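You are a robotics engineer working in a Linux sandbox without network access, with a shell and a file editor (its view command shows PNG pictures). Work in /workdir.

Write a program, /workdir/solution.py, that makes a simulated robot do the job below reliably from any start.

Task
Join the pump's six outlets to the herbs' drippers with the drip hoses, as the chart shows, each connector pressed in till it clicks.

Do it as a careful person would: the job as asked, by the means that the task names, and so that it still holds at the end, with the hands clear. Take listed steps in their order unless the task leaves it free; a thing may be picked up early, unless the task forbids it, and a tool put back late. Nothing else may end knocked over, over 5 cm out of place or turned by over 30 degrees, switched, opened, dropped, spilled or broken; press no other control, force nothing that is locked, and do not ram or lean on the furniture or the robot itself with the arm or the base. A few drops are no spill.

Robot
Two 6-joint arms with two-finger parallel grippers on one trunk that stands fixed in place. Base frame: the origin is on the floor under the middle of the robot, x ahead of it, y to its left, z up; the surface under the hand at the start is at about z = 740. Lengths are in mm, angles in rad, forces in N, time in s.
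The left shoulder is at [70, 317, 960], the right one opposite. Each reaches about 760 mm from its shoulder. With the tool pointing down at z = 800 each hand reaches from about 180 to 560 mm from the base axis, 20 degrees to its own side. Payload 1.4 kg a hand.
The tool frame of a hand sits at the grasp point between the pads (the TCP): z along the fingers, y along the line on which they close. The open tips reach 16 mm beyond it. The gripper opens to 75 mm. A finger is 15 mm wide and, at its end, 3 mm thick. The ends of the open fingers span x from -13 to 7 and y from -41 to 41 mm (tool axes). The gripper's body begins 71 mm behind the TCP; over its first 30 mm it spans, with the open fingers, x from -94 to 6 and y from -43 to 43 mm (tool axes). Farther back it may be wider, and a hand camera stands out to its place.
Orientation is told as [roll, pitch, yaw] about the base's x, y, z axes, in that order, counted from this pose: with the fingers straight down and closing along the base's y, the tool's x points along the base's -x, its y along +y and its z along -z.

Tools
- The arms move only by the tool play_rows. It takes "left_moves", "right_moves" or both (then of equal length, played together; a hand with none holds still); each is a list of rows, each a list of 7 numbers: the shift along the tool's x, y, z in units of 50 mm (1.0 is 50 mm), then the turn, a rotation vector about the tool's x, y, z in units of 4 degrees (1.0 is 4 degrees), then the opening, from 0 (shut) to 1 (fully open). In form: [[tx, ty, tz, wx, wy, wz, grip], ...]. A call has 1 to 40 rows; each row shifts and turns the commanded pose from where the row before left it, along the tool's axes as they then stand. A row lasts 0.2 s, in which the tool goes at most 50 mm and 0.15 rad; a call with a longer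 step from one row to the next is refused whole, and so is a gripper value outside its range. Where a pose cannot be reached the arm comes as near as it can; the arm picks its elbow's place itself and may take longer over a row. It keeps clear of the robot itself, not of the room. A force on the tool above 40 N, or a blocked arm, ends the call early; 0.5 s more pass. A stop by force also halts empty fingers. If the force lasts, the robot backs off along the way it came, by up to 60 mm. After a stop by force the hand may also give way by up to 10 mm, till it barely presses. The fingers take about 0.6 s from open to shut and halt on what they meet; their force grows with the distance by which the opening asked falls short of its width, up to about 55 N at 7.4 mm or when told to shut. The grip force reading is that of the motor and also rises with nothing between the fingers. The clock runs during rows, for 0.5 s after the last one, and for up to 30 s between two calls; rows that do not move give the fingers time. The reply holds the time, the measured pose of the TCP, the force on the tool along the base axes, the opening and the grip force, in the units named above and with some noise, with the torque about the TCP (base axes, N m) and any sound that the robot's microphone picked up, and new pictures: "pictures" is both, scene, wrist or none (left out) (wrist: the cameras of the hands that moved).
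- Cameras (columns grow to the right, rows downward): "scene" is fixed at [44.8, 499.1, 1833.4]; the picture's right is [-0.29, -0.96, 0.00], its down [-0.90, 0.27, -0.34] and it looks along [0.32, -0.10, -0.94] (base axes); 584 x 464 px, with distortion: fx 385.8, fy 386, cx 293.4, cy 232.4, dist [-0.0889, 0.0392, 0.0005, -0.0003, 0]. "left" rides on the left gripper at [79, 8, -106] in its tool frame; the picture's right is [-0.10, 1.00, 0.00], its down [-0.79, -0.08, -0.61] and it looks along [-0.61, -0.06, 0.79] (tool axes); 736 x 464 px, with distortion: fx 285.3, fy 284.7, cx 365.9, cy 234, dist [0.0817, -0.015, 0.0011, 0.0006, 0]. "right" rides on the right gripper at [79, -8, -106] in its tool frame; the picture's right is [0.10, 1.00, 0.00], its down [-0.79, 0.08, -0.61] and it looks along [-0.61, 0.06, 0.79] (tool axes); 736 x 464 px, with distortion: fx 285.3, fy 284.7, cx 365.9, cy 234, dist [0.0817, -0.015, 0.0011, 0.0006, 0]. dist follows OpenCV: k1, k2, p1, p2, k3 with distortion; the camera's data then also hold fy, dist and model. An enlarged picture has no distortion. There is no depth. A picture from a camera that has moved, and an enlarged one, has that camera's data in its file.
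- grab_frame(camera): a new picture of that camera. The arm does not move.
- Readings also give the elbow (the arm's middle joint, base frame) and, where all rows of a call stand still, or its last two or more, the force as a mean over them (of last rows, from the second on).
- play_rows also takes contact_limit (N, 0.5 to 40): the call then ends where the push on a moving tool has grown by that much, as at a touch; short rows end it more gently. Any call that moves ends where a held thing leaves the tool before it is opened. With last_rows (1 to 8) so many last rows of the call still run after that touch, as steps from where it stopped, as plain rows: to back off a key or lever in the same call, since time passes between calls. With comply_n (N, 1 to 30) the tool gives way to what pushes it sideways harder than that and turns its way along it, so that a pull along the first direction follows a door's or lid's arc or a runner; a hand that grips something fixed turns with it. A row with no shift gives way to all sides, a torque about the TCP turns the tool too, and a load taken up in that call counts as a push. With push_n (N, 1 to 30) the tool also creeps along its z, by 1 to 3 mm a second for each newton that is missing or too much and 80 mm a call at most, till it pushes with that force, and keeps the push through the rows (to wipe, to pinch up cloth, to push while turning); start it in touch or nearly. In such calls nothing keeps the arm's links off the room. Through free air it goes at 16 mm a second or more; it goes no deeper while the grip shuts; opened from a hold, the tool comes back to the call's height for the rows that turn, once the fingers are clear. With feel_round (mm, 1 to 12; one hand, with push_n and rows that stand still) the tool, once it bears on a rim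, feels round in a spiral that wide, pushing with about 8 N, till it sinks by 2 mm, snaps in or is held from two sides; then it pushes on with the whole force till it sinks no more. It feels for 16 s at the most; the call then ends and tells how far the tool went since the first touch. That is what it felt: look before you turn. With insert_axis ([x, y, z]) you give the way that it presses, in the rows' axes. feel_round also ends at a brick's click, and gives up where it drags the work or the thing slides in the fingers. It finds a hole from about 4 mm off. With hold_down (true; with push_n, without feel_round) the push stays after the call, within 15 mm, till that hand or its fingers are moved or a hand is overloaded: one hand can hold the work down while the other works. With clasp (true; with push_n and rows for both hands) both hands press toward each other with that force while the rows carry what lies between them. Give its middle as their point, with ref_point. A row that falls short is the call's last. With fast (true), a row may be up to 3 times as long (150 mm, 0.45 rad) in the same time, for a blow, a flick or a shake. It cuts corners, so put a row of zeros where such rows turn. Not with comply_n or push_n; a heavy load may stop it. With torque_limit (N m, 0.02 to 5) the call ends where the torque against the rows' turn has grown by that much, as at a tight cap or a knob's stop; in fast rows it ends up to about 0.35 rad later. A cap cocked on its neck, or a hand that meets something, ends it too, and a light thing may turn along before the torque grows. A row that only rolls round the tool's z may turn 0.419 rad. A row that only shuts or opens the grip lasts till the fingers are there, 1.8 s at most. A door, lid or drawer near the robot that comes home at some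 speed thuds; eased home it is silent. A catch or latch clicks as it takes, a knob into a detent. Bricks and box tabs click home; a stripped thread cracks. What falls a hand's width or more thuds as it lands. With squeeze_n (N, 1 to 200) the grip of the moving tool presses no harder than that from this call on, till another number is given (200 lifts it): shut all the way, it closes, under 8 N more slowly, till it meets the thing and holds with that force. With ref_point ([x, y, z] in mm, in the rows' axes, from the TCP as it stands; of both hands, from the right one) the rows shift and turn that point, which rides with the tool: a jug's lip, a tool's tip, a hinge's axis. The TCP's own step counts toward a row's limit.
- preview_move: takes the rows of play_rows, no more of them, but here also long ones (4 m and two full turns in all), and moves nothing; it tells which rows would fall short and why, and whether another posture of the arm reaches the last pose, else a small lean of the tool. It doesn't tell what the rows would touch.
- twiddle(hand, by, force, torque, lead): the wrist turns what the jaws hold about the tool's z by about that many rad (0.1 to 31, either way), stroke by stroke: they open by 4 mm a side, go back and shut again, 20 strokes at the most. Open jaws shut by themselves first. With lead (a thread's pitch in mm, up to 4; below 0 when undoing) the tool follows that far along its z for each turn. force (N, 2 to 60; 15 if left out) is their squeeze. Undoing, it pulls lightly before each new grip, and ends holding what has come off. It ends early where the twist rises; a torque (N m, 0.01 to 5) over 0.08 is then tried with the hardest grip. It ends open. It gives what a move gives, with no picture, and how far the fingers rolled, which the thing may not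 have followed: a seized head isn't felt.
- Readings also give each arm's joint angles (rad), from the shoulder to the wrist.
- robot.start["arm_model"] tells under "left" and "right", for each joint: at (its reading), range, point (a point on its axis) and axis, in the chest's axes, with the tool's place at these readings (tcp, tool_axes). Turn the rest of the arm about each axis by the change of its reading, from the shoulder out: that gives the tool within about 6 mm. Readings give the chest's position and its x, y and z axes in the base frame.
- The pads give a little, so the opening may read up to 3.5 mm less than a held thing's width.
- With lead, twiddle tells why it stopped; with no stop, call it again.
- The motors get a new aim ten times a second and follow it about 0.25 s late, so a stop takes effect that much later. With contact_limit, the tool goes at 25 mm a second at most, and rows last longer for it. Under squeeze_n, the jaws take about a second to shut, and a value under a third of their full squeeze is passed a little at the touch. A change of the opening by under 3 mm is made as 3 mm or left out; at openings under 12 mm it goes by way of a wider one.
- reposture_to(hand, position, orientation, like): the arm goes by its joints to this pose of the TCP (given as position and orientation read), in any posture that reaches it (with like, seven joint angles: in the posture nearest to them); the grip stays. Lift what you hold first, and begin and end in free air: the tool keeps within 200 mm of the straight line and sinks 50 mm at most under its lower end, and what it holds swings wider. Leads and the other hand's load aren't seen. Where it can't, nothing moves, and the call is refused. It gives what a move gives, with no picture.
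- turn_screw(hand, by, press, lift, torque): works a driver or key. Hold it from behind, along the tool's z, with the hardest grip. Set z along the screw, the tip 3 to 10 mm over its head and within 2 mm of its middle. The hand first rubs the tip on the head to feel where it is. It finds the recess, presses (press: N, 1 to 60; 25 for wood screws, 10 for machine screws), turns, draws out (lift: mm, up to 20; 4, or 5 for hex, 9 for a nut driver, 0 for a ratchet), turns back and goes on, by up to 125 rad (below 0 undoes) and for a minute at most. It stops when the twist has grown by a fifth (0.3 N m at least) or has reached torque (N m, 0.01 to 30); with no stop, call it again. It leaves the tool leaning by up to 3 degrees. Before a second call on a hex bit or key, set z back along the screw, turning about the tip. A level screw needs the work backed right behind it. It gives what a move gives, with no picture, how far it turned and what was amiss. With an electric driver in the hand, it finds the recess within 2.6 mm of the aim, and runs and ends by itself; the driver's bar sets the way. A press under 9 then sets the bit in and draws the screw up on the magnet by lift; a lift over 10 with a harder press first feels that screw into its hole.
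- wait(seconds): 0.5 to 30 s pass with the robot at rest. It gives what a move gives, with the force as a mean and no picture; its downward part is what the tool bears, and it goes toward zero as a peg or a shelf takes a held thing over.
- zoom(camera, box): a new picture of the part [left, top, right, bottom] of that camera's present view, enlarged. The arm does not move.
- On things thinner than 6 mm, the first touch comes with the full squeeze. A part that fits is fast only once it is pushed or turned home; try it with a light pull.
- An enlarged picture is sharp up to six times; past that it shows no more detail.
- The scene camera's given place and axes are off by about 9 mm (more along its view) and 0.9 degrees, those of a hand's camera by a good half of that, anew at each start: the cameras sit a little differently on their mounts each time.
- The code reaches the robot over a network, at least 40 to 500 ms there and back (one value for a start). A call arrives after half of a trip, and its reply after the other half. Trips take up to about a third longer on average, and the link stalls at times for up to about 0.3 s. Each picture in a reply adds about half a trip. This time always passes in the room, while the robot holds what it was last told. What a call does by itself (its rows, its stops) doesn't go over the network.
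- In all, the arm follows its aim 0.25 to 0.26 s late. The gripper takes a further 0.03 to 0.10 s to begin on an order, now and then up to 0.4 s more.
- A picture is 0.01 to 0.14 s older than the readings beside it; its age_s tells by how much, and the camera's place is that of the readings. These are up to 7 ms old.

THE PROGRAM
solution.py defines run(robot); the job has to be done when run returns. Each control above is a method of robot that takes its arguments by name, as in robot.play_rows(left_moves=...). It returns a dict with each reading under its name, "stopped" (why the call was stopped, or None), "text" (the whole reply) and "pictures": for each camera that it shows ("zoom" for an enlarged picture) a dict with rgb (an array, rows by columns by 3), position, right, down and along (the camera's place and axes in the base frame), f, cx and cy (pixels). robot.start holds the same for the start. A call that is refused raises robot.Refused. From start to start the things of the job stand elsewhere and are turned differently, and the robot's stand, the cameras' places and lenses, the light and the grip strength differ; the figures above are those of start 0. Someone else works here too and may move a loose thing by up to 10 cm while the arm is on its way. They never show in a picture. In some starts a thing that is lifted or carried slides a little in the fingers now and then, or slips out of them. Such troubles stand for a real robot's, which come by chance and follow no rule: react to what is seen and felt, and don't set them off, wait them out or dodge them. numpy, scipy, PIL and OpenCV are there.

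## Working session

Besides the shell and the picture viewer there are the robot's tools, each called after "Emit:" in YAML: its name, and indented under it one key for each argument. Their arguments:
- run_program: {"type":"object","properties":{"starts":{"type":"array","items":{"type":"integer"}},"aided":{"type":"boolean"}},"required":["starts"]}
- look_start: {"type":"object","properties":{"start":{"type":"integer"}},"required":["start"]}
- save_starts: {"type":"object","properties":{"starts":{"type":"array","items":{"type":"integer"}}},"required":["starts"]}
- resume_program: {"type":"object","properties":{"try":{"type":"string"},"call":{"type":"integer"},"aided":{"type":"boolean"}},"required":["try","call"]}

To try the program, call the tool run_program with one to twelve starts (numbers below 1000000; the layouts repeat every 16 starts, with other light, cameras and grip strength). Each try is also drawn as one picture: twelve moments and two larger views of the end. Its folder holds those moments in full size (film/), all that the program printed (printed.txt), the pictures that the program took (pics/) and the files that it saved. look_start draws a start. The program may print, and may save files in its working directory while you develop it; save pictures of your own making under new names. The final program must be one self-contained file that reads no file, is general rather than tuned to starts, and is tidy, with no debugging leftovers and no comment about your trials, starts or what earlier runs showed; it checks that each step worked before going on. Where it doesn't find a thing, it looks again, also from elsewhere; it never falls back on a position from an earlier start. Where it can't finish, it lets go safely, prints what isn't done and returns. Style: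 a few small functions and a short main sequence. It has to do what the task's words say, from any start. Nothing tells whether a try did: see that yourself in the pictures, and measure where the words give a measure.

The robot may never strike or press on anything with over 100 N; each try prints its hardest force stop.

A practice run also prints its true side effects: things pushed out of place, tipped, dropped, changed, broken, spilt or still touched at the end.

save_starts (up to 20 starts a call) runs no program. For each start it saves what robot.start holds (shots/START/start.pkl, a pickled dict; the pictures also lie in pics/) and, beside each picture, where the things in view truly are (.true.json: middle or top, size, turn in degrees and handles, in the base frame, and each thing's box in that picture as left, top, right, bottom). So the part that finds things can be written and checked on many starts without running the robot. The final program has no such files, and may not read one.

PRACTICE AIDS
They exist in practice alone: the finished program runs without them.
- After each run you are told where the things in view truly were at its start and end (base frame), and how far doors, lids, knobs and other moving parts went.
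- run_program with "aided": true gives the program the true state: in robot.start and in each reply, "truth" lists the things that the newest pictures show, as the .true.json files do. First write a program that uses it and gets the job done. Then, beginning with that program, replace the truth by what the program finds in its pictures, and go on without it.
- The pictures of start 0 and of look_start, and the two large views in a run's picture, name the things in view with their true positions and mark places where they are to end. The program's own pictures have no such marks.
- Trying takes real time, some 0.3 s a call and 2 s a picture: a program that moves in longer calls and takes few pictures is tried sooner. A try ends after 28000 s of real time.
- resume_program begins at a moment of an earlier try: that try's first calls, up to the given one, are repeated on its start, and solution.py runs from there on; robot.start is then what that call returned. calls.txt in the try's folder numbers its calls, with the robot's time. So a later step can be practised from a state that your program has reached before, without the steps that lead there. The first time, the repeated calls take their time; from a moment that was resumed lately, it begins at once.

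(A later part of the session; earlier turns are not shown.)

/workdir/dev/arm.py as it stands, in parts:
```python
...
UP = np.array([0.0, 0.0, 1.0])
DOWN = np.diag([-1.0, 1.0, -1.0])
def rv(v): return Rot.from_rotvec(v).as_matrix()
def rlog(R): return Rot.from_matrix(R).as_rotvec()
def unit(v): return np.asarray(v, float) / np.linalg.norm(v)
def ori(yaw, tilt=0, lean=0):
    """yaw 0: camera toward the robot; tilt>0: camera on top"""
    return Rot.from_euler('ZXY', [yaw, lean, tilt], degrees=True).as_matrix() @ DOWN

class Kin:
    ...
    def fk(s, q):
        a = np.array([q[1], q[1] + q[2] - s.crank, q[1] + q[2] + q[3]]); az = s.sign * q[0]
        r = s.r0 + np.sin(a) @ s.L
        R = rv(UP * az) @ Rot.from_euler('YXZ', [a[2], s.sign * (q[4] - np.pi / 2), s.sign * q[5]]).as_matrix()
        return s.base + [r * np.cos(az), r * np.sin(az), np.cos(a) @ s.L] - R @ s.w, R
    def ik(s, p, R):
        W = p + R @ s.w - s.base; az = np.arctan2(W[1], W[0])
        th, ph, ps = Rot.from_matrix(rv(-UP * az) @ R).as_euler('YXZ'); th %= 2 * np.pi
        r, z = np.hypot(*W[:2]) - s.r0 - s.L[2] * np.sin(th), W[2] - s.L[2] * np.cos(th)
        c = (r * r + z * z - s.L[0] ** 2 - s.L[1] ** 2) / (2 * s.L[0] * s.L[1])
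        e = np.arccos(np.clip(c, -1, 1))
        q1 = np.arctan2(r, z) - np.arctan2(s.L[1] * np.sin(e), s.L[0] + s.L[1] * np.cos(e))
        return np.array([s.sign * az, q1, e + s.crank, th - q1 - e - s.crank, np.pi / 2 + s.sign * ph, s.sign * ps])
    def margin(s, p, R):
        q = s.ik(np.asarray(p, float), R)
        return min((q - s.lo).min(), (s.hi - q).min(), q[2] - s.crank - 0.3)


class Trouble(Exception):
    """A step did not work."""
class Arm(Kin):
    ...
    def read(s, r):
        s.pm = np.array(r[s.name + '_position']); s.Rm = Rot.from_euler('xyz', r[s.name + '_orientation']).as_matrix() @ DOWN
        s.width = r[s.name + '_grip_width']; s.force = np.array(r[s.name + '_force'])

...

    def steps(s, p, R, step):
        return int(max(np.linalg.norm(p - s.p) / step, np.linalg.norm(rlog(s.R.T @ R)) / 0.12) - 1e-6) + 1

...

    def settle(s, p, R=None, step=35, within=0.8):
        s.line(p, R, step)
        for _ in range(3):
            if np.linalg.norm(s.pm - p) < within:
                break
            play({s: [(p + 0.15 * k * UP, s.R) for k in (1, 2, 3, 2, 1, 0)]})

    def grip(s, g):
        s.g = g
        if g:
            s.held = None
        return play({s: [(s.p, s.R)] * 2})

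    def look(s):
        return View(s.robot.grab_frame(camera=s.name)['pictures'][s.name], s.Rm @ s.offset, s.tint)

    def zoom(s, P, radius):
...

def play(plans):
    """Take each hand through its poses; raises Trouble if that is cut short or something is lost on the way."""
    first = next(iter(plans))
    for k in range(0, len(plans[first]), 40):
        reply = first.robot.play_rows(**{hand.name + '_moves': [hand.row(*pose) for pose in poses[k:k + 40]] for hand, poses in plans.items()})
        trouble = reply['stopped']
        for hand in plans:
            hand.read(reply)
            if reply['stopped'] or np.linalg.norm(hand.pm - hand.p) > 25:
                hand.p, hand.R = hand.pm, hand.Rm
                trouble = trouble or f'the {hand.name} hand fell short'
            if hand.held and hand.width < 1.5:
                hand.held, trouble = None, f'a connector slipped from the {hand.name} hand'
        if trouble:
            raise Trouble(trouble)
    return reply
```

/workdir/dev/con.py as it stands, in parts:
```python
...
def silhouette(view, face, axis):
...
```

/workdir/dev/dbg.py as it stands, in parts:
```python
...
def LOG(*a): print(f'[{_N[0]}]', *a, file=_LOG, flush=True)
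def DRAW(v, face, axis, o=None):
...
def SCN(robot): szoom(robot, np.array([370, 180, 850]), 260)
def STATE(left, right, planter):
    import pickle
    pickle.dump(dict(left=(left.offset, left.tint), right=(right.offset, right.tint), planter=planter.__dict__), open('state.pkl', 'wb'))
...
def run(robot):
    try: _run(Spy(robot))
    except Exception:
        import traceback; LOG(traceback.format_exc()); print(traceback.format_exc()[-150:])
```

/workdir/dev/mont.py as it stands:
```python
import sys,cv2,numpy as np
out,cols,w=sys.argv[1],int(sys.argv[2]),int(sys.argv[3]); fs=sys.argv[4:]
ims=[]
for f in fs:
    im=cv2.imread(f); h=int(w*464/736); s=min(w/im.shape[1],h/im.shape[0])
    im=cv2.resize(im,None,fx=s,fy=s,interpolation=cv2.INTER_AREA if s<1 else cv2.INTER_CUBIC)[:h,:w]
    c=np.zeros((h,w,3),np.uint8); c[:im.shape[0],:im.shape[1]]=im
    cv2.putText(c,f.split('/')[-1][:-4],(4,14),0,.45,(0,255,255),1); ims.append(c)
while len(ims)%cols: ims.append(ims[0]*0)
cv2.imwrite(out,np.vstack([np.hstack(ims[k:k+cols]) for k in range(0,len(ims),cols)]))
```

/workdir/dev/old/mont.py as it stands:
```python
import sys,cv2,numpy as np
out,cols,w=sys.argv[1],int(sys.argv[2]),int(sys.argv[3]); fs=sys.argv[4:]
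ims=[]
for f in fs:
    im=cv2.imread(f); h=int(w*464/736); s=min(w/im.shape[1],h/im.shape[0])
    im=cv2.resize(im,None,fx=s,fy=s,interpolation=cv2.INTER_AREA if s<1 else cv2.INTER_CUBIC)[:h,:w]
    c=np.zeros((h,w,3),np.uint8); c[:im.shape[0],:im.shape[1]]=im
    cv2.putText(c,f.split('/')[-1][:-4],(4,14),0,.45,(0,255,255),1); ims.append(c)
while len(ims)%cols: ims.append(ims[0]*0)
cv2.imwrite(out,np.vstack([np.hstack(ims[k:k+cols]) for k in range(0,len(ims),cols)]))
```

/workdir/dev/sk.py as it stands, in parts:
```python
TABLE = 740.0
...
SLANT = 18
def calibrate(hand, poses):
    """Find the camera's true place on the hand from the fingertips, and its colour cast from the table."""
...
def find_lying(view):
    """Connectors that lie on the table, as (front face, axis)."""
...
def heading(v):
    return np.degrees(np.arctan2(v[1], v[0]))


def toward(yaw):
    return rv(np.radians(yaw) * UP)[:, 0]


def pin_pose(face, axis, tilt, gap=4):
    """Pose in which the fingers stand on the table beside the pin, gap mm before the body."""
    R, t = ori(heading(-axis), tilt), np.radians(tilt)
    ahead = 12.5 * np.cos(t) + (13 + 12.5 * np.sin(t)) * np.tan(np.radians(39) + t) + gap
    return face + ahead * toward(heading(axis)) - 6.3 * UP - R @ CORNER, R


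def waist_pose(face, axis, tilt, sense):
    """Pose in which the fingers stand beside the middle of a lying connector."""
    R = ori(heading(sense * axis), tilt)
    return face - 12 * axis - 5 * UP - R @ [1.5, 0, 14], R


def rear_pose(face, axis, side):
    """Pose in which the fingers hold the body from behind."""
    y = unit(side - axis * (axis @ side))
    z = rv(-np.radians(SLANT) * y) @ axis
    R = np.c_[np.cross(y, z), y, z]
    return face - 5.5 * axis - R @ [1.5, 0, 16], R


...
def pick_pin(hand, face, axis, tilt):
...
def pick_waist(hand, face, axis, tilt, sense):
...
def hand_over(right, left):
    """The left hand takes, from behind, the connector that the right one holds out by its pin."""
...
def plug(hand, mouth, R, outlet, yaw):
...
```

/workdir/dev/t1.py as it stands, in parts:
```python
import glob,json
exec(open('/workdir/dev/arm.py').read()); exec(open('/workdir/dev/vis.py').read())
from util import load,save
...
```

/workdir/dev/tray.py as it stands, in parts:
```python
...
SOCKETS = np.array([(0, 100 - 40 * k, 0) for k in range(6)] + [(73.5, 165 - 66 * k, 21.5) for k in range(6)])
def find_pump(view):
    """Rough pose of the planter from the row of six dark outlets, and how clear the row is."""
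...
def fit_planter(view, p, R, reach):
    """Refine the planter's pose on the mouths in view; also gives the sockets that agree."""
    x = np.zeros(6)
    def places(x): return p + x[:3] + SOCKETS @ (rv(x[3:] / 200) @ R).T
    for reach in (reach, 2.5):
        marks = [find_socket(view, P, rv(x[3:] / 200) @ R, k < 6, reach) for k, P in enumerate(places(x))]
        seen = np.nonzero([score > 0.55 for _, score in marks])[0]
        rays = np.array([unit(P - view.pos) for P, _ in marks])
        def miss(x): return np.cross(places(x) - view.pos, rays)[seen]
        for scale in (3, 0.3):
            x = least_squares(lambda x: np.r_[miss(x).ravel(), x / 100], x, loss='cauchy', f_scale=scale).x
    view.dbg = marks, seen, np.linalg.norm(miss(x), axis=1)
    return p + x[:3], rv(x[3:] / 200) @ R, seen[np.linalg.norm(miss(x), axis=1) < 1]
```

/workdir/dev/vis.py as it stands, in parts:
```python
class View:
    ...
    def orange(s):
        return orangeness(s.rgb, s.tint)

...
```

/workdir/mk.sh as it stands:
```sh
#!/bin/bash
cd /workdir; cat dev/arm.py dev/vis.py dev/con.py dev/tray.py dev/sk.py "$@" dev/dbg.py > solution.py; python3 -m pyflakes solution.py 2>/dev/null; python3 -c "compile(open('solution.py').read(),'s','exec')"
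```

```bash
cd /workdir
python3 - <<'E'
s=open('/workdir/dev/arm.py').read()
i=s.index("    def steps(s, p, R, step):"); j=s.index("    def settle(")
s=s[:i]+'''    def route(s, *stops, step=35):
        """Go through the poses in straight lines, or by the joints where a line is out of reach."""
        poses = [(s.p, s.R)]
        for stop in stops:
            leg = straight(poses[-1], stop, row_count(poses[-1], stop, step))
            if min(s.margin(*pose) for pose in leg) < 0.01 < s.margin(*stop):
                a, b = s.ik(*poses[-1]), s.ik(*stop)
                leg = [s.fk(q) for q in np.linspace(a, b, int(np.abs(b - a).sum() / 0.07) + 2)]
            poses += leg
        return play({s: poses[1:]})

    def line(s, p, R=None, step=35):
        return s.route((p, s.R if R is None else R), step=step)

    def camera_room(s, p, R):
        """How far the hand camera stays from the robot's own platform and shoulder."""
        c = p + R @ CAMERA
        return min(max(c[0] - 180, c[2] - 890, abs(c[1]) - 450), np.hypot(*(c - s.base)[:2]) - 85)

'''+s[j:]
s=s.replace('''def play(plans):''','''def row_count(a, b, step):
    return int(max(np.linalg.norm(b[0] - a[0]) / step, np.linalg.norm(rlog(a[1].T @ b[1])) / 0.12) - 1e-6) + 1


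def straight(a, b, n):
    turn = rlog(a[1].T @ b[1])
    return [(a[0] + (b[0] - a[0]) * k / n, a[1] @ rv(turn * k / n)) for k in range(1, n + 1)]


def together(goals):
    n = max(row_count((hand.p, hand.R), goal, 30) for hand, goal in goals.items())
    play({hand: straight((hand.p, hand.R), goal, n) for hand, goal in goals.items()})


def play(plans):''')
s=s.replace("DOWN = np.diag([-1.0, 1.0, -1.0])\n","DOWN = np.diag([-1.0, 1.0, -1.0])\nCAMERA = np.array([88.0, 0, -118])\n")
open('/workdir/dev/arm.py','w').write(s)
s=open('/workdir/dev/tray.py').read()
s=s.replace("np.r_[miss(x).ravel(), x / 100]","np.r_[miss(x).ravel(), x[:3] / 100, x[3:] / 30]")
open('/workdir/dev/tray.py','w').write(s)
E
cat > dev/job.py <<'E'


class Planter:
    """The tray with the pump and the pots, and the chart behind it."""

    def __init__(s, left):
        left.g = 75
        for x, y in ((230, 330), (290, 260), (290, 400), (200, 280), (330, 330)):
            if s.locate(left, np.array([x, y, 1010]), -15) and s.locate(left, s.spot(30, 0, 190), -10):
                s.mouths = {}
                return
        raise Trouble('the pump is not to be seen')

    def locate(s, left, p, tilt):
        left.line(p, ori(0, tilt))
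        view = left.look()
        s.p, s.R, agreed = fit_planter(view, *find_pump(view)[1:], 8)
        LOG('pump', s.p, np.degrees(rlog(s.R)), agreed)
        s.origin, s.flat = np.r_[s.p[:2], TABLE], rv(np.radians(heading(s.R[:, 0])) * UP)
        return len(agreed) >= 8

    def spot(s, back, left, height):
        return s.origin + s.flat @ [back, left, height]

    def room(s, p, R):
        """How far a hand in this pose stays from the pots and the chart."""
        parts = np.array([CAMERA, (-94, 43, -71), (-94, -43, -71), (6, 43, -71), (6, -43, -71), (-44, 45, -166), (-44, -45, -166)])
        back, left, height = ((p + parts @ R.T - s.origin) @ s.flat).T
        top = np.interp(back, [-110, -20, 60, 230, 340, 450], [0, 90, 110, 110, 255, 0])
        return np.maximum(np.abs(left) - 205, height - top).min()

    def survey(s, left, socket, wish):
        """Note where the socket's mouth seems to be for a hand that is about to plug it."""
        mouth = s.p + s.R @ SOCKETS[socket]
        yaw = max(wish + np.arange(-50, 51, 5), key=lambda yaw: min(left.camera_room(mouth + 100 * UP, ori(yaw, -SLANT)), 20) - abs(yaw - wish) / 100)
        R = ori(yaw, -SLANT)
        over = [(np.r_[left.p[:2], TABLE + 240], left.R), (np.r_[mouth[:2], TABLE + 240], R)]
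        left.route(*over[:2 * (socket < 7)], (mouth + 45 * UP, R))
        s.p, s.R, agreed = fit_planter(left.look(), s.p, s.R, 12)
        LOG('survey', socket, yaw, s.p + s.R @ SOCKETS[socket] - mouth, np.degrees(rlog(s.R)), agreed)
        s.mouths[socket] = s.p + s.R @ SOCKETS[socket], s.R, socket < 6, yaw


def look_over(hand, spot, yaw):
    """Enlarged picture of the table round the spot."""
    p = spot - 70 * toward(yaw) + 190 * UP
    hand.line(p, max((ori(yaw, tilt) for tilt in (0, -10, -20, -30)), key=lambda R: min(hand.margin(p, R), 0.05)))
    return hand.zoom(spot, 130)


def ease(hand, planter, p, R):
    return min(hand.margin(p, R), hand.margin(p + 70 * UP, R), hand.camera_room(p, R) / 100 - 0.05, planter.room(p, R) / 100 - 0.05, 0.3)


def aloft(hand, azimuth):
    """Pose that carries a hanging hose high above everything."""
    return hand.base + 350 * toward(azimuth) + 380 * UP, ori(azimuth, -85)


def lay_down(hand, planter):
    """Lay the hose that hangs from the hand on the table to the right of the planter."""
    yaw = 60 if hand.held[1][0] > 0 else -75
    p, R = max(((planter.spot(back, left, 30), ori(yaw, tilt)) for back, left, tilt in product(range(20, 200, 20), range(-500, -370, 20), (-45, -20, 10, 35))),
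               key=lambda o: min(hand.margin(*o), hand.margin(o[0] + 150 * UP, o[1]), 0.15) - o[0][1] / 2000 - abs(o[0][0] - 400) / 3000 - abs(o[1][2] @ hand.held[1]) / 50)
    high = p + 290 * UP + 60 * unit(hand.base - p), rv(0.5 * unit(np.cross(p - hand.base, UP))) @ R
    if hand.p[1] > planter.spot(60, -250, 0)[1] and hand.name == 'left':
        hand.route(*(aloft(hand, a) for a in np.linspace(heading(hand.p - hand.base), heading(p - hand.base), 5)))
    else:
        hand.line(np.r_[hand.p[:2], TABLE + 320], rv(0.5 * unit(np.cross(hand.p - hand.base, UP))) @ hand.R)
    hand.route(high, (p + 150 * UP, R), (p, R), step=25)
    hand.grip(40)
    hand.route((p + 150 * UP, R), high)


def park(hand):
    hand.line(hand.base + [250, -40, 80], ori(0, -35))


def fetch(right, left, planter):
    """Get one end of a loose hose into the right hand, or bring a hose within its reach."""
    park(left)
    right.g = left.g = 75
    for hand, back, side, yaw in ((right, 50, -400, 45), (right, 190, -360, 45), (left, 120, 440, 50)):
        if hand is left:
            park(right)
            left.line(planter.spot(0, 330, 290), ori(yaw, -35))
        view = look_over(hand, planter.spot(back, side, 0), yaw)
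        connectors = find_lying(view)
        for c in connectors: LOG('lying', c); DRAW(view, *c)
        if connectors:
            break
    else:
        raise Trouble('no loose hose is to be seen')
    best = max(((*c, tilt) for c in connectors for tilt in (-32, -24)), key=lambda o: ease(right, planter, *pin_pose(*o)) - o[2] / 100)
    LOG('best', best, ease(right, planter, *pin_pose(*best)))
    if hand is right and ease(right, planter, *pin_pose(*best)) > 0.08:
        return pick_pin(right, *best)
    options = [(*c, tilt, sense) for c in connectors for tilt in (-10, -30, 10, 25, -45) for sense in (1, -1)]
    pick_waist(hand, *max(options, key=lambda o: ease(hand, planter, *waist_pose(*o)) + 0.05 * o[3] - np.linalg.norm(o[0] - hand.base) / 2000))
    lay_down(hand, planter)


def meeting(right, left, end):
    """Pose in which the right hand holds out a connector whose hose leads to the given place."""
    face, axis = right.held
    def pose(yaw, slope, distance):
        R = ori(yaw, slope - np.degrees(np.arctan2(axis[0], axis[2])))
        return np.r_[end[:2], TABLE + 190] - distance * toward(yaw) - R @ face, R
    def merit(option):
        p, R = pose(*option)
        q, S = rear_pose(p + R @ face, R @ axis, R[:, 1])
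        return min(right.margin(p, R), right.camera_room(p, R) / 100, left.margin(q, S), left.margin(q - 70 * S @ [-0.3, 0, 1], S) + 0.05, 0.18) - abs(option[2] - 170) / 1000 - abs(option[1] - 40) / 500
    best = max(product(range(50, 111, 5), (30, 40, 50), range(110, 211, 20)), key=merit)
    LOG('meeting', best, merit(best))
    return pose(*best)


def pass_first_end(right, left, planter):
    end = planter.spot(60, -250, 0)
    p, R = meeting(right, left, np.r_[np.clip(end[0], 380, 420), end[1:]])
    right.route((right.p + 150 * UP, right.R), (right.p + 300 * UP, ori(heading(-right.R[:, 0]), -55)), (p + [0, -70, 110], R), (p + [0, -50, 40], R), (p, R))
    hand_over(right, left)


def take_second_end(right, left, planter):
    """The left hand lets the other end down on the table, and the right hand picks it up."""
    yaw = heading(-left.R[:, 0])
    spot = np.r_[left.p[:2], TABLE] - 30 * toward(yaw)
    right.g = 75
    right.route((right.p - 40 * toward(yaw) + 30 * UP, ori(yaw, -50)), (spot - 130 * toward(yaw) + 130 * UP, ori(yaw, -15)))
    before = right.zoom(spot, 90)
    left.route((spot + 50 * toward(yaw) + 120 * UP, ori(yaw, 35)), (spot + 130 * toward(yaw) + 100 * UP, ori(yaw, 35)), step=15)
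    view = right.zoom(spot, 90)
    new = [c for c in find_lying(view) if np.mean(before.orange[silhouette(before, *c) > 0] > 0.72) < 0.7]
    for c in new: LOG('new', c); DRAW(view, *c)
    if not new:
        raise Trouble('the second end is not to be seen')
    pick_pin(right, *min(new, key=lambda c: np.linalg.norm(c[0] - spot)), -32)


def plug_first_end(right, left, planter, socket):
    mouth, R, _, yaw = planter.mouths[socket]
    p, S = meeting(right, left, mouth)
    together({left: (np.r_[left.p[:2], TABLE + 220] + [0, 50, 0], ori(50, -SLANT)), right: (np.r_[right.p[:2], TABLE + 190], right.R)})
    together({left: (np.r_[mouth[:2], TABLE + 220], ori(yaw, -SLANT)), right: (p, S)}); SCN(left.robot)
    plug(left, *planter.mouths[socket])
    left.line(np.r_[left.p[:2], TABLE + 270])


def plug_second_end(right, left, planter, socket):
    mouth, R, _, yaw = planter.mouths[socket]
    right.line(right.p + [0, -100, 60])
    left.route((left.p + 50 * UP, ori(heading(-left.R[:, 0]), -10)), (np.r_[mouth[:2], TABLE + 240], ori(yaw, -SLANT)))
    right.look()
    plug(left, *planter.mouths[socket])
    left.line(np.r_[left.p[:2], TABLE + 270])


def run(robot):
    left, right = Arm(robot, 'left'), Arm(robot, 'right')
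    calibrate(right, [(np.array([300 - 12 * k, -80 - 25 * k, 930]), ori(10 + 15 * k, 0)) for k in range(5)])
    calibrate(left, [(np.array([300 - 12 * k, 560 + 15 * k, 930]), ori(35 + 15 * k, 0)) for k in range(5)])
    planter = Planter(left)
    pairs = [(1, 6), (0, 7), (4, 8), (2, 9), (5, 10), (3, 11)]
    for outlet, dripper in pairs:
        planter.survey(left, outlet, np.clip(heading(planter.flat @ (SOCKETS[dripper] - SOCKETS[outlet])), -50, 50))
    for outlet, dripper in pairs:
        planter.survey(left, dripper, -20)
    STATE(left, right, planter)
    for outlet, dripper in pairs[:NH]:
        for _ in range(3):
            if not right.held:
                fetch(right, left, planter)
        pass_first_end(right, left, planter); SCN(robot)
        take_second_end(right, left, planter); SCN(robot)
        plug_first_end(right, left, planter, dripper); SCN(robot)
        hand_over(right, left); SCN(robot)
        plug_second_end(right, left, planter, outlet); right.look(); park(left); SCN(robot)
NH = 3
E
cat > lg.sh <<'E'
#!/bin/bash
# lg.sh run [from [to]] : log without plain moves
awk -v a=${2:-0} -v b=${3:-99999} '{ if (match($0,/^\[[0-9]+\]/)) n=substr($0,2,RLENGTH-2)+0; if (n>=a && n<=b) print }' /workdir/runs/$1/log.txt | grep -av "^\[[0-9]*\] [LR] t .*w [0-9.]*  *$" | grep -av "^  \|^\[[0-9]*\]    at\|^$" | sed 's/array//g; s/np.float64//g; s/  */ /g; s/ out of reach, approached as far as the arm can//' | cut -c1-${W:-230}
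E
chmod +x lg.sh; sed -i 's/print(traceback.format_exc()\[-150:\])/print(traceback.format_exc().split("\\n")[-2][-100:])/' dev/dbg.py; ./mk.sh dev/job.py
```

```text
(no output)
```

Emit:
run_program:
  starts: [3,10,6]

```text
start 3: the program ran to its end; ended at 217 s after 183 calls; force stops 0; side effects: dp planter is still touched; dp hose1 is still touched; dp hose6 is still touched; picture: runs/023_start3/film.png
truly, at the start (base frame, mm): drip hose middle [426.0, -112.0, 742.0]; hose connector middle [342.0, -157.0, 747.0], turned 104.0 degrees; hose connector middle [331.0, -118.0, 747.0], turned -72.0 degrees; drip hose middle [427.0, 619.0, 744.0]; hose connector middle [386.0, 705.0, 747.0], turned 11.0 degrees; hose connector middle [424.0, 715.0, 747.0], turned 15.0 degrees; drip hose middle [482.0, 613.0, 742.0]; hose connector middle [460.0, 706.0, 747.0], turned -2.0 degrees; hose connector middle [500.0, 706.0, 747.0], turned -177.0 degrees; drip hose middle [556.0, 624.0, 742.0]; hose connector middle [534.0, 716.0, 747.0], turned -1.0 degrees; hose connector middle [574.0, 717.0, 747.0], turned -176.0 degrees; drip hose middle [547.0, 64.0, 745.0]; hose connector middle [475.0, 3.0, 747.0], turned -60.0 degrees; hose connector middle [454.0, 37.0, 747.0], turned 123.0 degrees; drip hose middle [590.0, -178.0, 742.0]
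truly, at the end (base frame, mm): drip hose middle [449.0, 220.0, 854.0]; hose connector middle [423.0, 146.0, 763.0], turned 94.0 degrees; hose connector middle [416.0, 220.0, 798.0], turned 88.0 degrees; drip hose middle [427.0, 619.0, 744.0]; hose connector middle [386.0, 705.0, 747.0], turned 11.0 degrees; hose connector middle [424.0, 715.0, 747.0], turned 15.0 degrees; drip hose middle [482.0, 613.0, 742.0]; hose connector middle [460.0, 706.0, 747.0], turned -2.0 degrees; hose connector middle [500.0, 706.0, 747.0], turned -177.0 degrees; drip hose middle [556.0, 624.0, 742.0]; hose connector middle [534.0, 716.0, 747.0], turned -1.0 degrees; hose connector middle [574.0, 717.0, 747.0], turned -176.0 degrees; drip hose middle [547.0, 64.0, 745.0]; hose connector middle [475.0, 3.0, 747.0], turned -60.0 degrees; hose connector middle [454.0, 37.0, 747.0], turned 123.0 degrees; drip hose middle [517.0, 441.0, 773.0]
<run_path>.Trouble: a connector slipped from the left hand

start 10: the program ran to its end; ended at 84 s after 68 calls; force stops 0; side effects: dp hose6 b is still touched; picture: runs/023_start10/film.png
truly, at the start (base frame, mm): drip hose middle [367.0, -82.0, 745.0]; hose connector middle [276.0, -115.0, 747.0], turned 93.0 degrees; hose connector middle [273.0, -75.0, 747.0], turned 95.0 degrees; drip hose middle [356.0, 638.0, 742.0]; hose connector middle [320.0, 727.0, 747.0], turned 8.0 degrees; hose connector middle [360.0, 734.0, 747.0], turned -167.0 degrees; drip hose middle [430.0, 661.0, 742.0]; hose connector middle [405.0, 753.0, 747.0], turned 1.0 degrees; hose connector middle [445.0, 755.0, 747.0], turned -174.0 degrees; drip hose middle [507.0, 677.0, 742.0]; hose connector middle [487.0, 771.0, 747.0], turned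 -2.0 degrees; hose connector middle [527.0, 771.0, 747.0], turned -177.0 degrees; drip hose middle [410.0, -57.0, 743.0]; hose connector middle [322.0, -18.0, 747.0], turned 50.0 degrees; hose connector middle [346.0, 14.0, 747.0], turned -125.0 degrees; drip hose middle [469.0, -134.0, 743.0]
truly, at the end (base frame, mm): drip hose middle [315.0, -43.0, 753.0]; hose connector middle [288.0, -125.0, 747.0], turned -172.0 degrees; hose connector middle [313.0, -143.0, 747.0], turned 167.0 degrees; drip hose middle [356.0, 638.0, 742.0]; hose connector middle [320.0, 727.0, 747.0], turned 8.0 degrees; hose connector middle [360.0, 734.0, 747.0], turned -167.0 degrees; drip hose middle [430.0, 661.0, 742.0]; hose connector middle [405.0, 753.0, 747.0], turned 1.0 degrees; hose connector middle [445.0, 755.0, 747.0], turned -174.0 degrees; drip hose middle [507.0, 677.0, 742.0]; hose connector middle [487.0, 771.0, 747.0], turned -2.0 degrees; hose connector middle [527.0, 771.0, 747.0], turned -177.0 degrees; drip hose middle [410.0, -57.0, 743.0]; hose connector middle [322.0, -18.0, 747.0], turned 46.0 degrees; hose connector middle [347.0, 14.0, 747.0], turned -126.0 degrees; drip hose middle [413.0, 16.0, 782.0]
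<run_path>.Trouble: the second end is not to be seen

start 6: the program ran to its end; ended at 129 s after 75 calls; force stops 0; side effects: dp hose5 a is still touched; picture: runs/023_start6/film.png
truly, at the start (base frame, mm): drip hose middle [323.0, -15.0, 742.0]; hose connector middle [240.0, -62.0, 747.0], turned 105.0 degrees; hose connector middle [228.0, -24.0, 747.0], turned -70.0 degrees; drip hose middle [303.0, 720.0, 742.0]; hose connector middle [278.0, 812.0, 747.0], turned 1.0 degrees; hose connector middle [318.0, 814.0, 747.0], turned -174.0 degrees; drip hose middle [382.0, 723.0, 743.0]; hose connector middle [358.0, 815.0, 747.0], turned -1.0 degrees; hose connector middle [398.0, 817.0, 747.0], turned -168.0 degrees; drip hose middle [436.0, 726.0, 743.0]; hose connector middle [442.0, 821.0, 747.0], turned 163.0 degrees; hose connector middle [480.0, 810.0, 747.0], turned 168.0 degrees; drip hose middle [460.0, 132.0, 742.0]; hose connector middle [379.0, 82.0, 747.0], turned 107.0 degrees; hose connector middle [365.0, 120.0, 747.0], turned -68.0 degrees; drip hose middle [412.0, -69.0, 742.0]
truly, at the end (base frame, mm): drip hose middle [323.0, -15.0, 743.0]; hose connector middle [240.0, -62.0, 747.0], turned 84.0 degrees; hose connector middle [228.0, -24.0, 747.0], turned -48.0 degrees; drip hose middle [303.0, 720.0, 742.0]; hose connector middle [278.0, 812.0, 747.0], turned 1.0 degrees; hose connector middle [318.0, 814.0, 747.0], turned -174.0 degrees; drip hose middle [382.0, 723.0, 743.0]; hose connector middle [358.0, 815.0, 747.0], turned -1.0 degrees; hose connector middle [398.0, 817.0, 747.0], turned -168.0 degrees; drip hose middle [436.0, 726.0, 743.0]; hose connector middle [442.0, 821.0, 747.0], turned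 163.0 degrees; hose connector middle [480.0, 810.0, 747.0], turned 168.0 degrees; drip hose middle [350.0, 138.0, 787.0]; hose connector middle [343.0, 81.0, 830.0], turned 55.0 degrees; hose connector middle [311.0, 31.0, 748.0], turned -6.0 degrees; drip hose middle [412.0, -69.0, 742.0]
<run_path>.Trouble: the second end is not to be seen
```

```bash
cd /workdir; for s in 3 10 6; do ./lg.sh 023_start$s | grep -av "lying\|fit" | tail -42; echo; done
```

```text
[10] pump [338.32 284.95 780.59] [0.96 0.68 3.37] [ 0 1 2 3 4 5 6 7 8 9 10 11]
[12] pump [346.81 287.48 792.36] [1.78 0.35 3.02] [ 0 1 2 3 4 5 6 7 8 9 10 11]
[14] survey 1 50.0 [ 5.4 -3.43 -4.95] [1.46 0.51 3.18] [0 1 2 3 6 7 8 9]
[16] survey 0 2.2454744137584974 [ 0.28 -4.5 -1.13] [0.62 0.78 3.23] [ 0 1 2 3 4 7 9 10 11]
[18] survey 4 50.0 [ 20.27 19.03 -18.9 ] [ -4.16 -11.07 -3.12] [ 5 8 10]
[20] survey 2 -32.76997668592873 [ 1.79 -8.38 3.12] [ -4.11 -11.09 -3.23] [7]
[22] survey 5 3.8044470559954577 [ 3.28 8.61 -4.43] [ -3.15 -13.38 -6.28] [ 4 8 10]
[24] survey 3 -50.0 [1.65 4.14 1.14] [ -3.16 -13.38 -6.25] [8]
[26] survey 6 -20 [ 0. -0. 0.] [ -3.16 -13.38 -6.25] []
[28] survey 7 -20 [ -7.59 -14.07 -9.02] [ -2.45 -13.38 -1.47] [ 9 10]
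[30] survey 8 -20 [-4.84 -2.44 -0.03] [ -2.45 -13.4 -1.55] [10]
[32] survey 9 -20 [-23.52 10.73 20.41] [ 2.33 -13.61 3.09] [ 8 9 10 11]
[34] survey 10 -20 [-0.1 2.62 0.4 ] [ 2.69 -13.6 3.07] [ 9 10 11]
[36] survey 11 -20 [1.42 1.67 2.97] [ 2.81 -13.61 2.88] [10 11]
[39] best (([ 498.69, -186.77, 755. ]), ([-1. , -0.05, -0.07]), -32) 0.3
[50] meeting (65, 50, 170) 0.16
[63] held (([ 3.59, 1.2 , 21.64]), ([0.3 , 0. , 0.95]))
[72] new (([413.37, -70.2 , 759.25]), ([ 0.06, -0.99, -0.09]))
[89] meeting (70, 30, 210) -0.09940589155926592
[94] held (([ 3.18, -1.62, 21.63]), ([ 0.29, -0.04, 0.96])) 0.4270627194083335
[94] socket [476.95 460.21 797.82] [ 4.76 -1.52 1.22] 0.34127101079141814
[98] poke from [-0.66 0.01 0.7 ]
[183] Traceback (most recent call last):
<run_path>.Trouble: a connector slipped from the left hand

[10] pump [319.18 289.52 795.16] [-0.08 -4.45 -1.6 ] [ 0 1 2 3 4 5 6 7 8 9 10 11]
[12] pump [318. 289.12 792.87] [-0.39 -4.55 -1.64] [ 0 1 2 3 4 5 6 7 8 9 10 11]
[14] survey 1 50.0 [-3.94 3.01 1.95] [ 0.46 -4.51 -1.66] [0 1 2 3 6 7 8 9]
[16] survey 0 -2.4040355787399186 [-0.07 -0.63 -0.57] [-0.07 -4.39 -1.62] [ 0 1 2 3 4 5 7 9 10 11]
[18] survey 4 50.0 [ 2.12 -0.78 -0.13] [-0.06 -4.66 -1.59] [ 2 3 4 5 7 8 9 10 11]
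[20] survey 2 -37.41948667842715 [-0.86 -1.52 -0.05] [-0.46 -4.16 -1.69] [ 0 1 2 3 5 7 9 10]
[22] survey 5 -0.8450629365029589 [ 2.57 -0.21 -0.54] [-0.64 -4.42 -1.44] [ 1 2 3 4 5 7 8 10]
[24] survey 3 -50.0 [-2.22 -1.48 0.41] [-0.69 -3.93 -1.85] [ 1 2 3 4 8 10 11]
[26] survey 6 -20 [-2.04 4.99 2.31] [-0.04 -4.35 -1.61] [ 0 1 2 3 6 7 8 9 10 11]
[28] survey 7 -20 [ 0.95 -0.4 -0.11] [-0.14 -4.45 -1.57] [ 0 1 2 3 4 5 6 7 8 9 10 11]
[30] survey 8 -20 [ 0.94 -0.74 0.05] [-0.32 -4.5 -1.55] [ 2 3 4 5 6 7 8 9 10 11]
[32] survey 9 -20 [ 1.1 -0.63 -0.61] [-0.54 -4.46 -1.5 ] [ 4 5 7 8 9 10 11]
[34] survey 10 -20 [ 0.82 -0.93 -0.34] [-0.71 -4.58 -1.42] [ 5 8 9 10 11]
[36] survey 11 -20 [ 0.82 -0.96 -0.42] [-0.92 -4.57 -1.41] [ 9 10 11]
[39] best (([ 360.94, -104.08, 752.21]), ([-1. , -0. , 0.04]), -24) 0.29896379292682185
[49] meeting (60, 50, 170) 0.16
[59] held (([ 2.95, -0.12, 21.04]), ([ 0.31, -0. , 0.95]))
[68] Traceback (most recent call last):
<run_path>.Trouble: the second end is not to be seen

[10] pump [243.04 388.06 789.86] [-1.46 0.16 -2.65] [ 0 1 2 3 4 5 6 7 8 9 10 11]
[12] pump [248.68 388.63 794.04] [-1.9 -0.42 -2.43] [ 0 1 2 3 4 5 6 7 8 9 10 11]
[14] survey 1 50.0 [ 7.45 1.71 -0.71] [-2.48 -1.08 -2.58] [0 1 2 3 6 7 8 9]
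[16] survey 0 -3.2029142147967162 [ 1.02 -0.65 2.89] [-2.28 -1.52 -2.56] [ 0 1 2 3 4 7 10]
[18] survey 4 49.25645816954432 [-9.89 -2.27 2.1 ] [ -3.89 -10.18 -5.7 ] [ 4 9 10]
[20] survey 2 -38.21836531448395 [ 6.88 0.7 -14.11] [ -3.69 -10.14 -9.19] [1 7]
[22] survey 5 33.356058427440246 [7.73 6.34 3.29] [-1.71 0.19 -2.95] [4 5 9]
[24] survey 3 -50.0 [ 2.62 -4.96 3.6 ] [-1.78 -0.69 -2.73] [ 1 2 3 4 8 9 10 11]
[26] survey 6 -20 [-8.61 3.54 20.31] [ 2.83 -2.35 2.25] [ 1 6 7 10]
[28] survey 7 -20 [ 2.21 -4.31 -7.37] [-1.98 -1.31 -2.61] [ 1 2 3 6 7 8 9 10 11]
[30] survey 8 -20 [-1.09 1.58 -3.34] [-1.76 -0.76 -2.71] [ 3 4 6 7 8 9 10 11]
[32] survey 9 -20 [-1.07 1.65 -2.61] [-1.37 -0.35 -2.71] [ 5 7 8 9 10 11]
[34] survey 10 -20 [-0.74 2.09 -2.29] [-0.87 -0.36 -2.92] [ 8 9 10 11]
[36] survey 11 -20 [ 0.72 3.77 -1.07] [-0.53 -0.36 -3.14] [ 9 10 11]
[39] best (([376.26, 54.46, 737.91]), ([-0.97, -0.26, 0.02]), -32) 0.3
[55] meeting (70, 40, 170) 0.18
[66] held (([ 2.77, -1.18, 19.98]), ([ 0.31, -0. , 0.95]))
[75] Traceback (most recent call last):
<run_path>.Trouble: the second end is not to be seen
```

```bash
cd /workdir; python3 dev/mont.py tmp/m.jpg 3 560 $(ls runs/023_start10/pics/*zoom.png | tail -3) $(ls runs/023_start6/pics/*zoom.png | tail -2) runs/023_start3/d0072.jpg $(ls runs/023_start3/pics/*left.png | sed -n '6p') $(ls runs/023_start6/pics/*left.png | sed -n '6p') runs/023_start3/d0094.jpg; sed -n '/^\[89\]/,/^\[93\]/p' runs/023_start3/log.txt | cut -c1-250
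```

```text
[89] meeting (70, 30, 210) -0.09940589155926592
[90] L t 126.5 8 cmd [407.7  39.  960. ] err [-1.2  0.2  0.3] [-0.3  0.3 -0.2] F [-0.1  0.2 -0.3] w 12.7  
[90] R t 126.5 8 cmd [405.  -71.9 930. ] err [ 1.4 -1.2 -1.5] [-0.2 -0.4 -0. ] F [-2.1 -1.1 -0.8] w 1.8  
[91] L t 130.1 15 cmd [477.  460.2 960. ] err [-2.7 -1.7  2.4] [-0.2  0.2  0.2] F [-4.6 -2.8 -2.2] w 12.7  
[91] R t 130.1 15 cmd [402.8 242.  926. ] err [-0.2 -1.6 -2.7] [-0.4 -0.  -0.1] F [-1.5 -3.   0.1] w 1.8  
[93] L t 132.8 9 cmd [466.2 462.2 834. ] err [ 0.5 -1.3  1.9] [0.1 0.  0.1] F [ 0.6 -0.5  0.5] w 12.7  
```

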